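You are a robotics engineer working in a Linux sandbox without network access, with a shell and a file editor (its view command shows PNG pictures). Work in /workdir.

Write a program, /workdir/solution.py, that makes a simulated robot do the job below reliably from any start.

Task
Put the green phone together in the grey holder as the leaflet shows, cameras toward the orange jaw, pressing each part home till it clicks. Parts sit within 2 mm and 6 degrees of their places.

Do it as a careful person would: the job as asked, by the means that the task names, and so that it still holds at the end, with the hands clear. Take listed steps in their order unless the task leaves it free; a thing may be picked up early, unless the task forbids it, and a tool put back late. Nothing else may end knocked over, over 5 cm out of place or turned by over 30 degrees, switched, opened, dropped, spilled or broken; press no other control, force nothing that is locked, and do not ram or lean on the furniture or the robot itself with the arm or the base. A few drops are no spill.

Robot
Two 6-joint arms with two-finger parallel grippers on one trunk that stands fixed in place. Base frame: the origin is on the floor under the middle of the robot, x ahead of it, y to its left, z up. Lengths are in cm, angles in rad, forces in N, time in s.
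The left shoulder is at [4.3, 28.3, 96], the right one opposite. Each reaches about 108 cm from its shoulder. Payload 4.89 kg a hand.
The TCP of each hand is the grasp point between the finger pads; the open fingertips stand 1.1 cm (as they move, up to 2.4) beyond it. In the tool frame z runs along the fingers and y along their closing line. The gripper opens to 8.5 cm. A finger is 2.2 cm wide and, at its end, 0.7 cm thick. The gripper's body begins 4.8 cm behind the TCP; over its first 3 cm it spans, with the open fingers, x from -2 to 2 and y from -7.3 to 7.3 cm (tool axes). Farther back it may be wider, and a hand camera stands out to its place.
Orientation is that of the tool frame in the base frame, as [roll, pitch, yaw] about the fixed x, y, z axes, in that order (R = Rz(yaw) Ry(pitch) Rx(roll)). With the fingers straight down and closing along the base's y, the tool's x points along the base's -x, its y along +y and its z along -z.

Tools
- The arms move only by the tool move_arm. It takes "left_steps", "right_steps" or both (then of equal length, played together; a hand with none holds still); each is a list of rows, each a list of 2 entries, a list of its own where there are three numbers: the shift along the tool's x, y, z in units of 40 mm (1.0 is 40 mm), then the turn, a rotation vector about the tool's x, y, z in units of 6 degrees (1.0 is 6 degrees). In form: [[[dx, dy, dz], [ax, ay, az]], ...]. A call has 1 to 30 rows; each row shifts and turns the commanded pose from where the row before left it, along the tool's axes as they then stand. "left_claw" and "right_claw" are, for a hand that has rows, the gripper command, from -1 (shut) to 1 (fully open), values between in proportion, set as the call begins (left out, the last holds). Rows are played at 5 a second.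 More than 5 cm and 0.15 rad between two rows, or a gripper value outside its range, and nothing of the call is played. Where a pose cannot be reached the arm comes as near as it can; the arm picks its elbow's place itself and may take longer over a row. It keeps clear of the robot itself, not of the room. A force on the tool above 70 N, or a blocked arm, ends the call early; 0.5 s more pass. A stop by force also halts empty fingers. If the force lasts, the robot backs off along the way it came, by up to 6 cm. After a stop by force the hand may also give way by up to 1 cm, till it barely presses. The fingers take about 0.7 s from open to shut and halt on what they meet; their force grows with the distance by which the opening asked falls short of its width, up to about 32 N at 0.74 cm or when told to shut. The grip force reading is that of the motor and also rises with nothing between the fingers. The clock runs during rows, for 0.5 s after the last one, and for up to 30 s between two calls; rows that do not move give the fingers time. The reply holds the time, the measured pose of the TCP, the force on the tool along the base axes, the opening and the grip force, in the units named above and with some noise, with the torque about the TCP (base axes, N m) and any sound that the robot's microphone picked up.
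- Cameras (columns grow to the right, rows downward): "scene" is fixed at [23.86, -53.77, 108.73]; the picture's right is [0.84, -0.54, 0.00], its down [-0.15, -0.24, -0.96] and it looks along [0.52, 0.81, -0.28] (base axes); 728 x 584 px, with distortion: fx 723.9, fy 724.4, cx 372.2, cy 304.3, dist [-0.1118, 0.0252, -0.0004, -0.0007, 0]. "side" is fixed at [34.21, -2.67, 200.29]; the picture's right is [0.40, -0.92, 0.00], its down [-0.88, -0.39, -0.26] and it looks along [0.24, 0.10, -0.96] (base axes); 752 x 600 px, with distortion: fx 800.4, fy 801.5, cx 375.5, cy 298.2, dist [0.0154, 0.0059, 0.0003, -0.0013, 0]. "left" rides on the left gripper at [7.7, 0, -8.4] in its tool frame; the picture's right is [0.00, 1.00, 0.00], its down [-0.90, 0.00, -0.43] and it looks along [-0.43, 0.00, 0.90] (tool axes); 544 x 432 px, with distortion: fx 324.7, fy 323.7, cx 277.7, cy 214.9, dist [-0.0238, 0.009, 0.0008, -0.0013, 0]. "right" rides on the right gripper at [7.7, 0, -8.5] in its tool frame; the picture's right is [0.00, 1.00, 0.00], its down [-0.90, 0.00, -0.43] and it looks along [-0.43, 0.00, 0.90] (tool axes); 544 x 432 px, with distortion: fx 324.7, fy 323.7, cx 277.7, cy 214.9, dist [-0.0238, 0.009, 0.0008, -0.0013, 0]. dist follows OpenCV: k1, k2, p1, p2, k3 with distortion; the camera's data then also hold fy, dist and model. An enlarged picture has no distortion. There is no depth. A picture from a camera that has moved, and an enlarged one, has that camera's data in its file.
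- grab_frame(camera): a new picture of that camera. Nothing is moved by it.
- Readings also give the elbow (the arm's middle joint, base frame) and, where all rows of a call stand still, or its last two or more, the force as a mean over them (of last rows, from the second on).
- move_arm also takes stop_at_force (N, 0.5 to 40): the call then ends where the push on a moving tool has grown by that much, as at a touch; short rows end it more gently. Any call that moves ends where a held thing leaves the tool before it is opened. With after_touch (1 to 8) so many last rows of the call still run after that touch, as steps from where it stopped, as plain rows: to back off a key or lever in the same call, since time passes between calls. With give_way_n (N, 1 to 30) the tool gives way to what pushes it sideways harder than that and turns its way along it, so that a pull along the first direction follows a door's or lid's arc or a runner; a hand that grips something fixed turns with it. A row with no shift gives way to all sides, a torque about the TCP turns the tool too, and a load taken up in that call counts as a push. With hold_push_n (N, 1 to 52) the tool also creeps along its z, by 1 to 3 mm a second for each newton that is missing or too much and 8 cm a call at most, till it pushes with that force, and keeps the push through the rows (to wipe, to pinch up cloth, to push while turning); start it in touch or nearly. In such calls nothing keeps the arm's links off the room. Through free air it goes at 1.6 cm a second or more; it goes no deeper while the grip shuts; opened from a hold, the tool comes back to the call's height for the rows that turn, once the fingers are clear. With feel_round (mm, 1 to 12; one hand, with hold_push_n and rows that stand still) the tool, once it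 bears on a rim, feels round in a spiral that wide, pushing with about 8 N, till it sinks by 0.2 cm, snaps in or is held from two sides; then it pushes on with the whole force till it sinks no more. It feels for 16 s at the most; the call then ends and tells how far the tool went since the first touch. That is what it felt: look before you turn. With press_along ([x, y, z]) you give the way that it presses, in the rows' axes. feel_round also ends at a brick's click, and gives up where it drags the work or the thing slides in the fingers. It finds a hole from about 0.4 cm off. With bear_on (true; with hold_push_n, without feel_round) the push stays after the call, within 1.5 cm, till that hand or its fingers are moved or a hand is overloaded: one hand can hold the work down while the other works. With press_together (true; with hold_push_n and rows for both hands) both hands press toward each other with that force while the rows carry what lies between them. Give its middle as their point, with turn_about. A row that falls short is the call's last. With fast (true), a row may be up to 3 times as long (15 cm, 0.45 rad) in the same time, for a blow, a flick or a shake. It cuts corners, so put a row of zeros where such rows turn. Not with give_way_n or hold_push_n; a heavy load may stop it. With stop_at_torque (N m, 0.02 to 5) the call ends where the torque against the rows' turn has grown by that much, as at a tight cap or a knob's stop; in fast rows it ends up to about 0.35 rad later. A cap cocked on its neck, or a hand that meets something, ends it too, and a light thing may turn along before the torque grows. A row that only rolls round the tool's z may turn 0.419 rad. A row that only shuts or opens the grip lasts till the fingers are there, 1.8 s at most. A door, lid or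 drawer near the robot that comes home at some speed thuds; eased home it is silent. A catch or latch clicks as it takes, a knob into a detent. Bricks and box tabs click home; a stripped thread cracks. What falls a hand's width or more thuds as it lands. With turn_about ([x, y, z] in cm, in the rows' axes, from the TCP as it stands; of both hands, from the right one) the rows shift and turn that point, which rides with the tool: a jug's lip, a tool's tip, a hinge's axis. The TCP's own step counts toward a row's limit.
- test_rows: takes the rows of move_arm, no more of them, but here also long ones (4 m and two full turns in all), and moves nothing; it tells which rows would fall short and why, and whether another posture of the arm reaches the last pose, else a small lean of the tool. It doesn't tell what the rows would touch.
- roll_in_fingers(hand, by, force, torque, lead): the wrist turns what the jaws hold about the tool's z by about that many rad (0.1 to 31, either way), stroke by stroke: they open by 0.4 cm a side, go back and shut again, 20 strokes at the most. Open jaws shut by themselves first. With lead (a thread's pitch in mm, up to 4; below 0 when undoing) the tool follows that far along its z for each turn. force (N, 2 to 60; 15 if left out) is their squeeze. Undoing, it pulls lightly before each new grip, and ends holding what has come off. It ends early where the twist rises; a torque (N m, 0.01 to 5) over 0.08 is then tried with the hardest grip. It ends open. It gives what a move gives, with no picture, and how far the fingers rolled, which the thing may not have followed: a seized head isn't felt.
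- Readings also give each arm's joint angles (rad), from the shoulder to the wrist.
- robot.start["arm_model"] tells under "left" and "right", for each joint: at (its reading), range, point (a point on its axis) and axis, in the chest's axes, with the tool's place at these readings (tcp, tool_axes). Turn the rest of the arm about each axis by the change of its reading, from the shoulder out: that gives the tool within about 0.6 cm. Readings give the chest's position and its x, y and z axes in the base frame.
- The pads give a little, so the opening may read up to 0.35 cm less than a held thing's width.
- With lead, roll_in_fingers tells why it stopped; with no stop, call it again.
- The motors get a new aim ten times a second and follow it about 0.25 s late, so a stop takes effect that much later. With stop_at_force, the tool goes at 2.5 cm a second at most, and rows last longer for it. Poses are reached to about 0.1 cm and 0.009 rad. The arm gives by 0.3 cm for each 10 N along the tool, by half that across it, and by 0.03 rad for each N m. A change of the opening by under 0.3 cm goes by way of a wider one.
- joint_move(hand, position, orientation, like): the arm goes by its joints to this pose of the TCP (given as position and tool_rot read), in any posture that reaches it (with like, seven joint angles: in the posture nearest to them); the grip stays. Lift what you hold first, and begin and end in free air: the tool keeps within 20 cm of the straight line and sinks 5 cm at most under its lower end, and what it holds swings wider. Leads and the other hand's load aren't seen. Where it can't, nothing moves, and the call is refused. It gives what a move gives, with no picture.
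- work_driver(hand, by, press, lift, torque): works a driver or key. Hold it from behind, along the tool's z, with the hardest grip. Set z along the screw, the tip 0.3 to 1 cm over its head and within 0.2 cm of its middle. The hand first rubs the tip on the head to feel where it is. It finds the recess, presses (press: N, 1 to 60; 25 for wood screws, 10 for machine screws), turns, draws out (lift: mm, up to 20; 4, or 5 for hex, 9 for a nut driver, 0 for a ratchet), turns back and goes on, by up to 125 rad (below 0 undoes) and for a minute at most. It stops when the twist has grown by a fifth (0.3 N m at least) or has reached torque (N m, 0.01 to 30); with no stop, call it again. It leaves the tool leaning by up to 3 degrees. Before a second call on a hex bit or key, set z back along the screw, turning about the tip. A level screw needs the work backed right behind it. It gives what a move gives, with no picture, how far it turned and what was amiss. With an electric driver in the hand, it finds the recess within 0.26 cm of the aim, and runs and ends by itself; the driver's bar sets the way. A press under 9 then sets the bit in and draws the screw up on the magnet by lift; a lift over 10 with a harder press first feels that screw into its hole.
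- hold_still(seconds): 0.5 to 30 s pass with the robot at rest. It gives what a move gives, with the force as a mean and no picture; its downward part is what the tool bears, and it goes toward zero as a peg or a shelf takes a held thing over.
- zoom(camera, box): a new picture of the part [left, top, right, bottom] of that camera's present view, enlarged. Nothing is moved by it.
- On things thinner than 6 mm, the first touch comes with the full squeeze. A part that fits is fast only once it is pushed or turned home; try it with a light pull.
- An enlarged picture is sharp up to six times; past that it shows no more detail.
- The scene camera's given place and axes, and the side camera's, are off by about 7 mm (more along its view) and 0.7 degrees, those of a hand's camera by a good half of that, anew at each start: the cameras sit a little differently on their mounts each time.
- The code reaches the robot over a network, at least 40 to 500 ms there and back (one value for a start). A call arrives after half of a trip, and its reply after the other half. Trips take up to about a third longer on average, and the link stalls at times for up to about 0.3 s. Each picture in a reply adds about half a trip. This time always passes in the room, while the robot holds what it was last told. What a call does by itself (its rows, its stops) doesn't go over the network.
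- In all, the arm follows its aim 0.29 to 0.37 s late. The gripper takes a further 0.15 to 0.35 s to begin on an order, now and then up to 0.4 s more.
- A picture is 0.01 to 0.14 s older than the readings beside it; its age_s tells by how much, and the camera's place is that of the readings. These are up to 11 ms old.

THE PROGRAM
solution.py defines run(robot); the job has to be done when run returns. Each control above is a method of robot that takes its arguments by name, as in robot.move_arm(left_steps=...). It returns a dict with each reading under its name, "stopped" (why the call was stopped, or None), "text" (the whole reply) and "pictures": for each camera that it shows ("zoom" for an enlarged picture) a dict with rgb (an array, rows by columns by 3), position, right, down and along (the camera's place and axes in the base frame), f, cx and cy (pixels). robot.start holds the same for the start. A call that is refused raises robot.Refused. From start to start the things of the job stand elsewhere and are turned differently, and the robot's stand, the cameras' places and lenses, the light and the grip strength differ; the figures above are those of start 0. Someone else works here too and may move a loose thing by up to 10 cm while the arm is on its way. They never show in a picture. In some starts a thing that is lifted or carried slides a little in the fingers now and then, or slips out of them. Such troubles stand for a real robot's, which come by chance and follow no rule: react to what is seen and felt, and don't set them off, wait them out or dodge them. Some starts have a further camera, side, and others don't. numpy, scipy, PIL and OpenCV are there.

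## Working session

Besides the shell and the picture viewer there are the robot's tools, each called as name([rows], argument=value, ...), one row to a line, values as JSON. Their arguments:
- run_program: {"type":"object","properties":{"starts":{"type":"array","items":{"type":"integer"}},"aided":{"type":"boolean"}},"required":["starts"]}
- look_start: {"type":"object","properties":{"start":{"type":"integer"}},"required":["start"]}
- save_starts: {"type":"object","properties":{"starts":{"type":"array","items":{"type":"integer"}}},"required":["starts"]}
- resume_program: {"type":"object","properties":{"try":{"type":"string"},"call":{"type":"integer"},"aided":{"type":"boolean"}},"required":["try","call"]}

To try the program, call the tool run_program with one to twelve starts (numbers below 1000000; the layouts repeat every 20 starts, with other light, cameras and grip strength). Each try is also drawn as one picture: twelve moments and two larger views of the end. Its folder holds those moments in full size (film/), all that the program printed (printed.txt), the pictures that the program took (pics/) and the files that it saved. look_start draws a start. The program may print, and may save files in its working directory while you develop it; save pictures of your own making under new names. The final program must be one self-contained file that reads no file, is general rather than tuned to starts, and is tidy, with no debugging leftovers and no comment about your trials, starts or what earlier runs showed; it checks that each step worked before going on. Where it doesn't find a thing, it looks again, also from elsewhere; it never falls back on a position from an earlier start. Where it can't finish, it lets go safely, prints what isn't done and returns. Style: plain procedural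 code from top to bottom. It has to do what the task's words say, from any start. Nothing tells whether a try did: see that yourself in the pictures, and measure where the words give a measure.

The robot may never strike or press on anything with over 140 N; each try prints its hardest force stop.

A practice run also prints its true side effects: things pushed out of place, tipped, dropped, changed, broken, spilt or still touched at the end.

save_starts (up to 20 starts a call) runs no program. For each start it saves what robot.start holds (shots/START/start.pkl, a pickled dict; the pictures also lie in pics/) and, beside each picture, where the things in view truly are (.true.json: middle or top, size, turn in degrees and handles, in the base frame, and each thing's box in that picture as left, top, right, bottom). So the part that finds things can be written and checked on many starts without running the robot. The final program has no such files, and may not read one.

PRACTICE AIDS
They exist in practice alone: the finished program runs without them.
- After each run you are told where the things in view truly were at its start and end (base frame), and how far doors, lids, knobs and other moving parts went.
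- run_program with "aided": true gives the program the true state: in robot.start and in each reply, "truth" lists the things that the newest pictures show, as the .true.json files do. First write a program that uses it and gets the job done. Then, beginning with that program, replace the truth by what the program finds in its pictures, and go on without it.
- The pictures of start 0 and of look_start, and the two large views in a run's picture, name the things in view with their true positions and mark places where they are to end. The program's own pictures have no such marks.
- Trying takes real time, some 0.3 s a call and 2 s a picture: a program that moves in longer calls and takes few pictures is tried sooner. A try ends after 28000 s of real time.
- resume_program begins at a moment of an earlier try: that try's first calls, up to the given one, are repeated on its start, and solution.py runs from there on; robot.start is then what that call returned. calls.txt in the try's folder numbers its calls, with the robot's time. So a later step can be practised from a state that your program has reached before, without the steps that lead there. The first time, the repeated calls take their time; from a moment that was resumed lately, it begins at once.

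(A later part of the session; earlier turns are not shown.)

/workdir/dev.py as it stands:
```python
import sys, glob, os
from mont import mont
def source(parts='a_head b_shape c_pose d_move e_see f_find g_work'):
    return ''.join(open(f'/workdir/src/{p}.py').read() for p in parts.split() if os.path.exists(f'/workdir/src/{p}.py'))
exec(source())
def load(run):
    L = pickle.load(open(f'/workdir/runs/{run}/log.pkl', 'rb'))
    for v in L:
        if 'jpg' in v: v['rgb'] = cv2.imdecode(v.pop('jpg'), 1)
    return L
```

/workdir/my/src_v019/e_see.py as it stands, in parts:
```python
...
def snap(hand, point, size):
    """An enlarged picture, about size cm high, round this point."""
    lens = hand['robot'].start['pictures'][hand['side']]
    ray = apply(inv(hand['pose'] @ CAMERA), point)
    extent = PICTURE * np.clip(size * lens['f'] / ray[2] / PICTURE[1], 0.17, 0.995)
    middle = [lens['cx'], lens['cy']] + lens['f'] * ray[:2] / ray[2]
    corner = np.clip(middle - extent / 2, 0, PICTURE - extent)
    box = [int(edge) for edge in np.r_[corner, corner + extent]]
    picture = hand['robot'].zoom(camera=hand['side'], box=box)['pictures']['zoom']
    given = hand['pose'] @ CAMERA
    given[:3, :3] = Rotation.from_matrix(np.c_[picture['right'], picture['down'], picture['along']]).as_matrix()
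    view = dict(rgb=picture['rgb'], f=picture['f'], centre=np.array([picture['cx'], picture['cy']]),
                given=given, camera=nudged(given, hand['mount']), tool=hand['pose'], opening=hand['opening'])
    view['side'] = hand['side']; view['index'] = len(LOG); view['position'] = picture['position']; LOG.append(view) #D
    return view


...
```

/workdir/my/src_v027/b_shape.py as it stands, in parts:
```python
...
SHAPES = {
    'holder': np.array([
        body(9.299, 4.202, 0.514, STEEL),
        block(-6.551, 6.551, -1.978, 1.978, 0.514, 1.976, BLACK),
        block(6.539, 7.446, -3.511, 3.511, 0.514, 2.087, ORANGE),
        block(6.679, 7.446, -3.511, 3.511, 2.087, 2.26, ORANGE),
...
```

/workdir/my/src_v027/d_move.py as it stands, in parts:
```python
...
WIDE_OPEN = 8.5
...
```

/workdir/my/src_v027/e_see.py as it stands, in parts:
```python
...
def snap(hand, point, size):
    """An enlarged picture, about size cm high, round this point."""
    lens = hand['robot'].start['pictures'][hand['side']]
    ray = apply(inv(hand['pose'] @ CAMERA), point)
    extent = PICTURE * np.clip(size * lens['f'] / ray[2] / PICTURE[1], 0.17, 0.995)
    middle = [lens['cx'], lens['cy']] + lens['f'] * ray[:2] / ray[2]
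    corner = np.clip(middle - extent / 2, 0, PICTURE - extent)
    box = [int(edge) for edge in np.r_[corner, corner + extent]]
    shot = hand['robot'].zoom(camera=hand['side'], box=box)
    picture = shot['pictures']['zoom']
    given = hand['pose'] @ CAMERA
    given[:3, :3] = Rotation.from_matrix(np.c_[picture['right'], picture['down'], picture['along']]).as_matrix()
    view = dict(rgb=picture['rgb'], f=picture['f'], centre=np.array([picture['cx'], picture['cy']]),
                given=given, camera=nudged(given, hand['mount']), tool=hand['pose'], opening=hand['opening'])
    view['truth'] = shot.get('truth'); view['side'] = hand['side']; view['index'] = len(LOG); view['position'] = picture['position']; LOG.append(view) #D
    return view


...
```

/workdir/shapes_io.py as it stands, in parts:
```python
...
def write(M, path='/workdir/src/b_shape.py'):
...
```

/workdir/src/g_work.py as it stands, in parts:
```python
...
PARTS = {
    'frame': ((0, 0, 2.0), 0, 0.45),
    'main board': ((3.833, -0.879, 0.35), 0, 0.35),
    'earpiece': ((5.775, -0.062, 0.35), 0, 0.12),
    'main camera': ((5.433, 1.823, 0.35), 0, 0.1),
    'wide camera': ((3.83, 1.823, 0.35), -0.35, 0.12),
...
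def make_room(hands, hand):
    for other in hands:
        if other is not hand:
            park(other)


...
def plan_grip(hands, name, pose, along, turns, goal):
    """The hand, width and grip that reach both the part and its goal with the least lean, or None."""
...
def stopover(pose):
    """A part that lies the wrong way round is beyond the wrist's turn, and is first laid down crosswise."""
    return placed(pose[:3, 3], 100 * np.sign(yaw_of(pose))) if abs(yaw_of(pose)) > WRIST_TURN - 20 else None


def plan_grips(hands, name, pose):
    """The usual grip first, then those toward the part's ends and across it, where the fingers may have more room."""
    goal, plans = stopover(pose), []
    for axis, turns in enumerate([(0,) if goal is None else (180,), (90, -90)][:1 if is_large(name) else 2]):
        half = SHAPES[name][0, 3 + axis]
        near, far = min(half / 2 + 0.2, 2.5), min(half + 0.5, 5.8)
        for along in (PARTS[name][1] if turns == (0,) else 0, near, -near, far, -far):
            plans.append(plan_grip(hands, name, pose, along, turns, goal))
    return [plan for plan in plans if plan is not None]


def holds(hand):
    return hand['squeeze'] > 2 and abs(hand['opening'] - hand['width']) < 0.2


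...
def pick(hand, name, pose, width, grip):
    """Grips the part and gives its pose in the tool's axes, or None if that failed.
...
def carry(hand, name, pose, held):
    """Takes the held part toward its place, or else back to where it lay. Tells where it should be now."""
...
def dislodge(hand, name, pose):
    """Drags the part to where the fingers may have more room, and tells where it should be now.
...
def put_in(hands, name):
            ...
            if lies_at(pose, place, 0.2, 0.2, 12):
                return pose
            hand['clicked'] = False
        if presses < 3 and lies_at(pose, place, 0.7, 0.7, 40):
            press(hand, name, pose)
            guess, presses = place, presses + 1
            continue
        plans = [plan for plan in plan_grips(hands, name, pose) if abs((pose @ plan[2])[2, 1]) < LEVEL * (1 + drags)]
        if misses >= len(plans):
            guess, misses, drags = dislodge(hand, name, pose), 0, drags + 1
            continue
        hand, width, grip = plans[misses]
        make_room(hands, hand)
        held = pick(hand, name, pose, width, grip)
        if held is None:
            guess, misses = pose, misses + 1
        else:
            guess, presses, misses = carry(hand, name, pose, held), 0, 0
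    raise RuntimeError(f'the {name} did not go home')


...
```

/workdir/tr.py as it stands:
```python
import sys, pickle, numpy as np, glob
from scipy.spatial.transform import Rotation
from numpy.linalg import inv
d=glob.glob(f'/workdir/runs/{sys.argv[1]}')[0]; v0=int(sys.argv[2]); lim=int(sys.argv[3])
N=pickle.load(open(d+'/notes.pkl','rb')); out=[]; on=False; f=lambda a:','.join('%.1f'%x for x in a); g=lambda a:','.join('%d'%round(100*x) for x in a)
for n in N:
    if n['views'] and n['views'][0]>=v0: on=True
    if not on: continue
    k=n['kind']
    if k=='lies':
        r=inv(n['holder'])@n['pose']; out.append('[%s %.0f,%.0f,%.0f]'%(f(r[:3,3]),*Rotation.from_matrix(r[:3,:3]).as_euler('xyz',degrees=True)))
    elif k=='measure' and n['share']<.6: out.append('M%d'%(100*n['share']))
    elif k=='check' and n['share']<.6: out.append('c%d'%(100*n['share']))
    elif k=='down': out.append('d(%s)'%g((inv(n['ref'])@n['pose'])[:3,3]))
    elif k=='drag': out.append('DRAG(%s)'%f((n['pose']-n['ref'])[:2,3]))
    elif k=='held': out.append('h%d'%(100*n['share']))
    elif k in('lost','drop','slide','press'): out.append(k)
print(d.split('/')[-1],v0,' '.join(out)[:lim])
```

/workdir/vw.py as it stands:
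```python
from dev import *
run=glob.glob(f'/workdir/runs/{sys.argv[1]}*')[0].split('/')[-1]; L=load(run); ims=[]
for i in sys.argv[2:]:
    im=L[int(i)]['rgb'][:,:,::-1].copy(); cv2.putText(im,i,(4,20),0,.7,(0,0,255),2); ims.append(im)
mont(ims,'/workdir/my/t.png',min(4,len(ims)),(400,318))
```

```bash
cd /workdir; grep "# .* back shell" runs/029_start47/moves.txt | cut -c1-130 | head -40; echo; python3 tr.py 029_start43 170 1300; echo; python3 tr.py 029_start47 88 1200
```

```text
    # scout l back shell q 0.32 [67.08 12.45 75.2 ] [  0.   0. -90.] views [457] 
    # measure l back shell q 0.93 [ 0.39 -0.11 -1.03] [3.1 0.7 5.3] views [458, 459] 
    # check l back shell q 0.84 [-0.07  0.02  0.04] [ 0.7 -0.8 -0.1] views [460] 
    # down l back shell q 0.00 [-0.   -0.02  0.05] [-0.  -0.2  0.2] views [] 
    # scout l back shell q 0.03 [58.54 13.64 75.2 ] [ 0.  0. 80.] views [461] 
    # scout l back shell q 0.02 [72.29 24.07 75.2 ] [ 0.  0. 90.] views [461] 
    # scout l back shell q -0.03 [75.38 13.64 75.2 ] [  0.   0. -10.] views [461] 
    # scout r back shell q 0.09 [79.97  0.09 75.2 ] [0. 0. 0.] views [462] 
    # scout r back shell q -0.01 [ 84.72 -16.75  75.2 ] [   0.    0. -100.] views [462] 
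    # scout r back shell q -0.03 [ 73.81 -15.33  75.2 ] [  0.   0. 170.] views [462] 
    # scout r back shell q 0.07 [80.19 -0.03 75.2 ] [0. 0. 0.] views [463] 
    # scout r back shell q 0.06 [88.96 13.73 75.2 ] [ 0.  0. 90.] views [463] 
    # scout r back shell q 0.00 [ 84.46 -16.39  75.2 ] [   0.    0. -100.] views [463] 
    # scout r back shell q 0.02 [73.67 13.92 75.2 ] [  0.   0. 120.] views [464] 
    # scout r back shell q 0.01 [78.42 11.31 75.2 ] [   0.    0. -170.] views [464] 
    # scout r back shell q -0.00 [80.08  0.17 75.2 ] [0. 0. 0.] views [464] 
    # scout r back shell q 0.00 [80.13  0.09 75.2 ] [0. 0. 0.] views [465] 
    # scout r back shell q -0.03 [ 70.17 -15.56  75.2 ] [  0.   0. -90.] views [465] 
    # scout r back shell q -0.04 [ 79.42 -16.75  75.2 ] [ 0.  0. 50.] views [465] 
    # scout l back shell q 0.06 [57.49 13.76 75.2 ] [ 0.  0. 90.] views [466] 
    # scout l back shell q 0.02 [70.06 11.63 75.2 ] [ 0.  0. 60.] views [466] 
    # scout l back shell q 0.02 [75.52 20.4  75.2 ] [0. 0. 0.] views [466] 
    # scout r back shell q -0.00 [ 84.63 -17.81  75.2 ] [   0.    0. -100.] views [467] 
    # scout r back shell q -0.04 [ 73.96 -15.91  75.2 ] [  0.   0. 170.] views [467] 
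    # scout r back shell q -0.05 [ 97.2  -14.72  75.2 ] [  0.   0. -90.] views [467] 
    # scout l back shell q 0.00 [57.18 14.42 75.2 ] [  0.   0. -90.] views [468] 
    # scout l back shell q -0.03 [72.36 24.85 75.2 ] [ 0.  0. 90.] views [468] 
    # scout l back shell q -0.04 [71.64 13.47 75.2 ] [   0.    0. -100.] views [468] 
    # scout r back shell q 0.12 [80.16 -0.01 75.2 ] [0. 0. 0.] views [469] 
    # scout r back shell q 0.05 [101.51 -19.22  75.2 ] [  0.   0. -10.] views [469] 
    # scout r back shell q 0.00 [ 85.38 -16.85  75.2 ] [  0.   0. -90.] views [469] 
    # scout l back shell q 0.01 [76.53 20.16 75.2 ] [0. 0. 0.] views [470] 
    # scout l back shell q -0.03 [68.23  9.02 75.2 ] [  0.   0. -10.] views [470] 
    # scout l back shell q -0.03 [76.05 13.52 75.2 ] [  0.   0. -10.] views [470] 
    # scout l back shell q 0.01 [75.85 20.28 75.2 ] [0. 0. 0.] views [471] 
    # scout l back shell q -0.01 [75.14 13.64 75.2 ] [  0.   0. -10.] views [471] 
    # scout l back shell q -0.02 [56.64 13.4  75.2 ] [ 0.  0. 80.] views [471] 
    # scout r back shell q 0.07 [80.45  0.09 75.2 ] [0. 0. 0.] views [472] 
    # scout r back shell q -0.04 [ 70.01 -15.57  75.2 ] [  0.   0. -90.] views [472] 
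    # scout r back shell q -0.04 [ 95.86 -31.93  75.2 ] [  0.   0. 180.] views [472] 

029_start43 170 M23 [2.2,6.8,0.4 10,-0,3] DRAG(-0.1,3.0) M7 M10 [2.4,9.4,0.3 0,-0,6] d(1,-1,96) [2.4,9.4,0.4 0,-0,6] d(6,1,94) [2.4,9.4,0.4 0,-0,6] d(7,2,95) [2.4,9.4,0.4 0,-0,6] d(7,2,94) [2.4,9.4,0.4 0,-0,6] d(2,-1,96) [2.4,9.4,0.4 0,-0,6] DRAG(4.0,-0.0) DRAG(-4.0,0.0) DRAG(0.0,4.0) M48 [2.5,11.5,0.3 9,-0,11] d(9,4,48) [2.5,11.6,0.4 8,-0,9] d(-3,2,48) [2.5,11.8,0.4 0,-0,9] d(8,1,96) [2.5,11.8,0.4 0,-0,9] d(-6,-4,95) [2.5,11.8,0.4 0,-0,9] d(-8,5,97) [2.5,11.7,0.3 0,-0,9] DRAG(4.0,-0.0) DRAG(-4.0,0.0) DRAG(0.0,4.0) M44 [2.6,14.1,0.4 10,-0,13] d(6,-1,45) [2.6,14.1,0.4 6,-0,12] d(-1,9,66) [2.6,14.1,0.4 6,-0,12] [-1.8,-19.0,1.2 0,0,-5] d(1,-7,1) drop lost M34 [-0.7,-15.9,0.3 -0,-0,-1] d(12,1,107) [-0.7,-15.9,0.3 -0,-1,-1] d(12,-5,108) [-0.7,-15.9,0.3 -0,-0,-1] d(-2,-4,106) [-0.7,-15.9,0.3 -0,-1,-1] d(13,-5,32) [-0.7,-15.9,0.3 -0,-1,-1] d(4,-1,110) [-0.7,-15.9,0.3 -0,-1,-2] d(5,-5,37) [-0.5,-15.9,0.3 -0,-1,-1] d(2,-3,36) [-0.5,-15.9,0.3 -0,-1,-1] d(8,1,111) [-0.5,-15.9,0.3 -0,-0,-1] d(-4,-1,32) [-0.5,-15.9,0.3 -0,-1,-1] d(3,1,117) [-0.5,-15.9,0.3 -0,-0,-1] DRAG(-3.0,0.0) DRAG(3.0,-0.0) DRAG(-0.0,-3.0) M50 [-0.5,-17.7,0.3 0,-0,0] d(12,2,109) [-0.5,-17.7,0.3 0,-0,0] d(1,-2,105) [-0.5,-17.7,0.3 0,-0,0] d(-1,1,109) [-0.5,-17.7,0.3 0,-0,0] d(1,2,29) [-0.5,-17.7,0.3 0,-0,-0] d(7,-1,110) [-0.5,-17.7,0.3 0,

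029_start47 88 M30 [-1.1,-6.2,1.0 -28,-10,-14] DRAG(-3.0,0.0) [-2.1,-6.4,0.4 0,-0,-29] d(-3,0,103) [-2.1,-6.4,0.4 0,-0,-29] d(-5,-1,41) [-2.1,-6.4,0.4 0,-0,-29] d(-3,-4,159) [-2.1,-6.4,0.4 0,-0,-29] d(-1,0,94) [-2.3,-6.4,0.4 0,-0,-35] d(3,-1,242) [-2.3,-6.4,0.4 -0,-0,-35] d(2,7,244) [-2.3,-6.3,0.4 0,-0,-35] d(1,5,167) [-2.3,-6.3,0.4 0,-0,-36] d(3,3,161) [-2.3,-6.3,0.4 0,-0,-36] d(0,3,244) [-2.4,-6.4,0.4 0,-0,-36] d(2,4,134) [-2.3,-6.4,0.4 0,-0,-36] DRAG(-3.0,0.0) DRAG(3.0,-0.0) DRAG(-0.0,-3.0) M12 [-2.1,-9.2,0.4 0,-0,-29] d(-5,-4,105) [-2.1,-9.2,0.4 -0,-0,-29] d(-7,5,26) h84 [3.8,-1.8,2.5 -6,-0,-1] d(-3,-5,50) [3.8,-1.7,2.5 -6,-0,-1] d(-2,1,53) [3.8,-1.8,2.5 -6,-0,-1] d(1,-7,51) [3.8,-1.8,2.5 -6,-0,-1] [1.0,-21.3,1.2 -0,-0,2] d(-3,1,-1) drop lost [3.0,-13.0,0.4 0,0,0] d(-7,2,7) h100 [5.8,-0.1,2.5 -0,-0,-1] press [5.8,-0.0,2.4 -0,-0,-1] [5.8,-10.6,1.1 0,-1,2] d(-4,2,0) drop lost [5.4,-1.6,2.8 -3,-0,0] d(5,5,9) h100 [5.5,1.8,2.4 -0,-0,-0] press [5.4,1.8,2.3 -0,-0,-0] [0.8,-15.9,1.2 -0,-0,2] d(3,-2,-7) drop lost [1.4,-12.7,0.4 0,0,-0] d(-5,17,91) [1.3,-12.7,0.4 0,0,-0] d(-7,1,84) [1.3,-12.7,0.4 0,0,-0] d(-10,7,88) [1.4,-12.7,0.4 0,0,-0] d(-1,2,86) [1.4,-12.7,0.4 0,0,-0] d(1,3,234) [1.3,-12.7,0.4 -0,
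```

```bash
cd /workdir; python3 vw.py 029_start47 457 461 466 >/dev/null; awk '/# down . back shell/{c++} c==1' runs/029_start47/moves.txt | head -14 | cut -c1-220
```

```text
    # down l back shell q 0.00 [-0.   -0.02  0.05] [-0.  -0.2  0.2] views [] 
1545 l t 2642.5 n 1 at [66.85 12.04 76.11] miss [-0.01  0.    0.02] rot [-4.  0.  4.] F [0.13, 0.04, -0.06] w 6.05 0.0 q4 1.65 
1546 l t 2644.1 n 1 at [66.85 12.06 76.17] miss [-0.    0.02  0.07] rot [-3. -4.  4.] F [0.37, 0.61, 1.08] w 5.78 4.6 q4 1.65 
1547 l t 2645.9 n 1 at [66.88 12.06 76.19] miss [0.03 0.01 0.04] rot [-6.  0.  4.] F [0.35, 0.36, 2.84] w 5.78 20.5 q4 1.65 
1548 l t 2647.3 n 3 at [66.85 12.06 80.06] miss [-0.02  0.   -0.17] rot [-6.  3.  3.] F [-0.3, -0.1, 0.6] w 5.78 20.9 q4 1.63 
1549 l t 2650.9 n 22 at [66.8  11.91 80.14] miss [-0.15 -0.12  0.08] rot [ -32.  -15. 1219.] F [-0.1, -0.6, 0.0] w 5.78 20.8 q4 1.62 left hand out of reach, approached as far as the arm can: row 14 (row 14: joint 6 at it
1550 l t 2657.7 n 30 at [66.01  9.13 78.87] miss [-0.94 -2.9   3.88] rot [  38.  -72. 1148.] F [-0.4, 0.3, 0.2] w 5.78 21.3 q4 1.58 
1551 l t 2659.5 n 2 at [65.93  9.09 78.75] miss [-0.08 -0.04  0.  ] rot [-0. -1. -9.] F [-0.4, -0.1, -0.5] w 6.15 0.0 q4 1.58 
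    # released l  q 0.00 [65.93  9.09 78.75] [-175.7   -0.9  -14.5] views [] 
1552 l t 2660.5 n 1 at [65.93  9.11 80.14] miss [-0.02  0.01 -0.01] rot [-0. -1. -9.] F [0.2, -0.6, -0.1] w 6.15 0.1 q4 1.57 
1553 l t 2662.1 n 23 at [65.96  8.99 80.23] miss [ -7.1   -7.97 -40.79] rot [ -37. -105. 2887.] F [0.1, 0.4, -0.2] w 8.52 0.0 q4 1.57 left hand out of reach, approached as far as the arm can: row 1 (row 1: joint 6 at its
    # scout l back shell q 0.03 [58.54 13.64 75.2 ] [ 0.  0. 80.] views [461] 
    # scout l back shell q 0.02 [72.29 24.07 75.2 ] [ 0.  0. 90.] views [461] 
    # scout l back shell q -0.03 [75.38 13.64 75.2 ] [  0.   0. -10.] views [461] 
```

View /workdir/my/t.png

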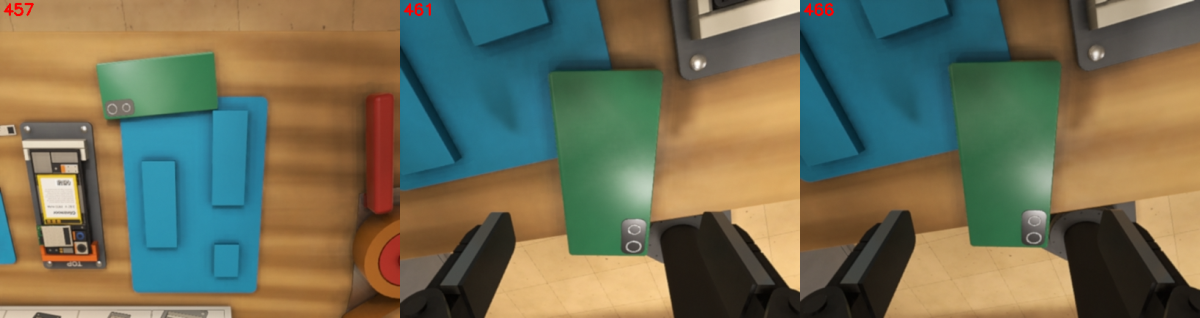

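```bash
cd /workdir; python3 tr.py 029_start43 315 1100; echo; python3 tr.py 029_start47 383 1000; echo; python3 tr.py 029_start45 139 900
```

```text
029_start43 315 M50 [-5.9,-5.8,-0.1 0,0,-2] d(-1,3,254) [-5.9,-5.8,-0.1 0,0,-2] d(4,-10,254) [-5.9,-5.8,-0.1 0,-0,-2] d(-5,5,258) [-5.9,-5.8,-0.1 0,-0,-2] d(6,1,259) [-5.9,-5.8,-0.1 0,0,-2] d(-12,6,260) [-5.9,-5.8,-0.1 0,-0,-2] d(-3,-5,37) [-6.0,-5.8,-0.1 0,-0,-2] d(6,2,100) [-6.0,-5.8,-0.1 -0,-0,-2] d(6,6,38) [-5.9,-5.8,-0.1 0,-0,-2] d(1,-2,269) [-5.9,-5.8,-0.1 0,-0,-2] d(1,-10,75) [-5.9,-5.8,-0.1 0,-0,-2] DRAG(-3.0,0.0) M36 [-8.6,-5.8,-0.1 0,0,-1] d(6,-4,255) [-8.5,-5.8,-0.1 0,0,-1] d(-4,6,255) [-8.5,-5.8,-0.1 0,-0,-1] d(4,3,111) [-8.6,-5.8,-0.1 -0,0,-2] d(-8,5,260) [-8.6,-5.8,-0.1 0,0,-1] d(13,-2,109) [-8.5,-5.8,-0.1 0,0,-1] d(-3,7,38) [-8.5,-5.8,-0.1 0,0,-1] d(3,-6,94) [-8.5,-5.8,-0.1 0,0,-1] d(7,-12,37) [-8.5,-5.8,-0.1 0,0,-0] d(-6,4,265) [-8.4,-5.8,-0.1 0,0,-1] d(10,-3,75) [-8.4,-5.8,-0.1 0,0,-0] DRAG(-3.0,0.0) M20 [-10.9,-5.8,-0.1 -0,-0,-0] d(-3,-5,33) [-10.9,-5.8,-0.1 0,-0,-0] d(4,1,86) [-10.9,-5.8,-0.1 0,-0,-0] d(7,-2,31) [-10.9,-5.9,-0.1 0,-0,0] d(3,11,111) [-10.9,-5.8,-0.1 0,-0,0] d(4,-1,-3) d(-1,1,2) [-6.5,24.5,0.8 -9,-0,-174] DRAG(0.4,-3.0) DRAG(-3.0,-0.4) [-6.7,24.4,0.8 -9,-0,-173] d(-

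029_start47 383 [-7.6,-6.4,-0.0 2,1,0] d(-7,4,192) [-7.5,-6.4,-0.1 1,-0,0] d(-1,0,199) [-7.5,-6.4,-0.0 1,-0,0] d(5,-10,195) [-7.5,-6.4,-0.1 1,-0,0] d(2,2,196) [-7.5,-6.4,-0.1 1,0,0] d(1,7,88) [-7.5,-6.4,-0.1 1,0,0] d(-2,-1,37) [-7.5,-6.4,-0.1 1,-0,0] d(-2,3,36) [-7.5,-6.4,-0.1 1,-0,3] d(8,9,79) [-7.5,-6.4,-0.0 1,-0,3] d(11,11,263) [-7.5,-6.4,-0.1 1,-0,3] d(3,7,79) [-7.6,-6.4,-0.1 1,-0,3] DRAG(-3.0,0.0) M12 M17 [-10.1,-6.4,-0.0 0,-0,2] d(7,-1,87) [-10.1,-6.4,-0.1 0,-0,2] d(9,-2,91) [-10.1,-6.4,-0.0 0,-0,2] d(10,-9,67) [-10.1,-6.4,-0.0 0,-0,2] d(4,-3,85) [-10.1,-6.4,-0.0 0,-0,2] d(2,-1,70) [-10.1,-6.4,-0.0 0,-0,2] d(-1,-2,33) [-10.2,-6.4,-0.0 0,-0,3] d(4,-9,36) [-10.2,-6.4,-0.0 0,0,4] d(-1,-5,73) [-10.2,-6.4,-0.1 0,-0,4] d(9,-1,110) [-10.2,-6.4,-0.0 0,-0,4] d(6,-4,77) [-10.2,-6.4,-0.1 0,-0,4] DRAG(3.0,-0.0) M6 [-8.4,-6.4,0.1 2,2,4] press press press press press press press press press press press press press press press press press press press press press press press press press press press press d(0,-2

029_start45 139 M16 M6 [0.6,-4.7,1.5 23,-12,59] DRAG(-3.0,-0.0) M22 M19 [-2.1,-4.6,0.6 1,-2,70] d(7,26,229) [-2.1,-4.6,0.6 1,-2,70] d(8,1,237) [-2.1,-4.6,0.6 1,-2,70] d(1,10,36) [-2.1,-4.6,0.6 1,-2,72] d(10,-17,238) [-2.1,-4.6,0.6 1,-2,72] d(-10,3,38) [-2.1,-4.6,0.6 1,-2,72] d(13,-13,236) [-2.1,-4.6,0.6 1,-2,72] d(3,11,192) [-2.1,-4.6,0.6 1,-2,72] d(-2,-5,235) [-2.1,-4.6,0.6 1,-2,72] d(21,4,191) [-2.1,-4.6,0.6 1,-2,72] d(-2,22,251) [-2.1,-4.7,0.6 1,-2,72] DRAG(-3.0,-0.0) M25 [-3.9,-4.7,0.6 1,-1,72] d(-19,-18,184) [-3.9,-4.7,0.6 1,-1,72] d(3,4,238) [-3.9,-4.6,0.6 1,-1,72] d(-7,-7,32) [-3.9,-4.7,0.6 1,-1,72] d(10,3,243) [-3.9,-4.6,0.6 1,-1,72] d(2,6,37) [-3.9,-4.6,0.6 1,-1,71] d(18,17,244) [-3.9,-4.7,0.6 1,-1,71] d(7,-3,219) [-3.9,-4.7,0.6 1,-1,71] d(-10,-11,247) [-3.9,-4.7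,0.6 1,-1,71] d(-6,2,138) [-3.9,-4.7,0.7 1,-1,71] d(-44,20,247) [-3.9,-4.7,0.6 1,-1,72] [-8.7,-14.8,1.2 1,0,-7] d(-4,1,0) drop lost M1
```

```bash
cd /workdir; python3 - <<'E'
p='src/g_work.py'; s=open(p).read()
old=s[s.index("    goal, plans = stopover(pose), []"):s.index("def holds(hand)")]
new='''    goal, plans = stopover(pose), []
    half_u, half_v = SHAPES[name][0, 3:5]
    ways = [((0,), PARTS[name][1], half_u) if goal is None else ((180,), 0, half_u)]
    if 2 * half_u + 1 < WIDE_OPEN:
        ways.append(((90, -90), 0, half_v))
    for turns, usual, half in ways:
        near, far = min(half / 2 + 0.2, 2.5), min(half + 0.5, 5.8)
        plans += [plan_grip(hands, name, pose, along, turns, goal) for along in (usual, near, -near, far, -far)]
    return [plan for plan in plans if plan is not None]


'''
s=s.replace(old,new)
old=s[s.index("        if misses >= len(plans):"):s.index("    raise RuntimeError(f'the {name} did not go home')")]
new='''        if misses < len(plans):
            hand, width, grip = plans[misses]
            make_room(hands, hand)
            held = pick(hand, name, pose, width, grip)
            if held is None:
                guess, misses = pose, misses + 1
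            else:
                guess, presses, misses = carry(hand, name, pose, held), 0, 0
        elif drags < 4:
            guess, misses, drags = dislodge(hand, name, pose), 0, drags + 1
        else:
            raise RuntimeError(f'the {name} could not be gripped')
'''
s=s.replace(old,new)
open(p,'w').write(s)
p='src/e_see.py'; s=open(p).read()
s=s.replace("""    shot = hand['robot'].zoom(camera=hand['side'], box=box)
    picture = shot['pictures']['zoom']
""","""    picture = hand['robot'].zoom(camera=hand['side'], box=box)['pictures']['zoom']
""").replace("view['truth'] = shot.get('truth'); ","")
open(p,'w').write(s)
E
python3 build.py; rm -rf my/src_v030; cp -r src my/src_v030
```

```text
1101 lines
```

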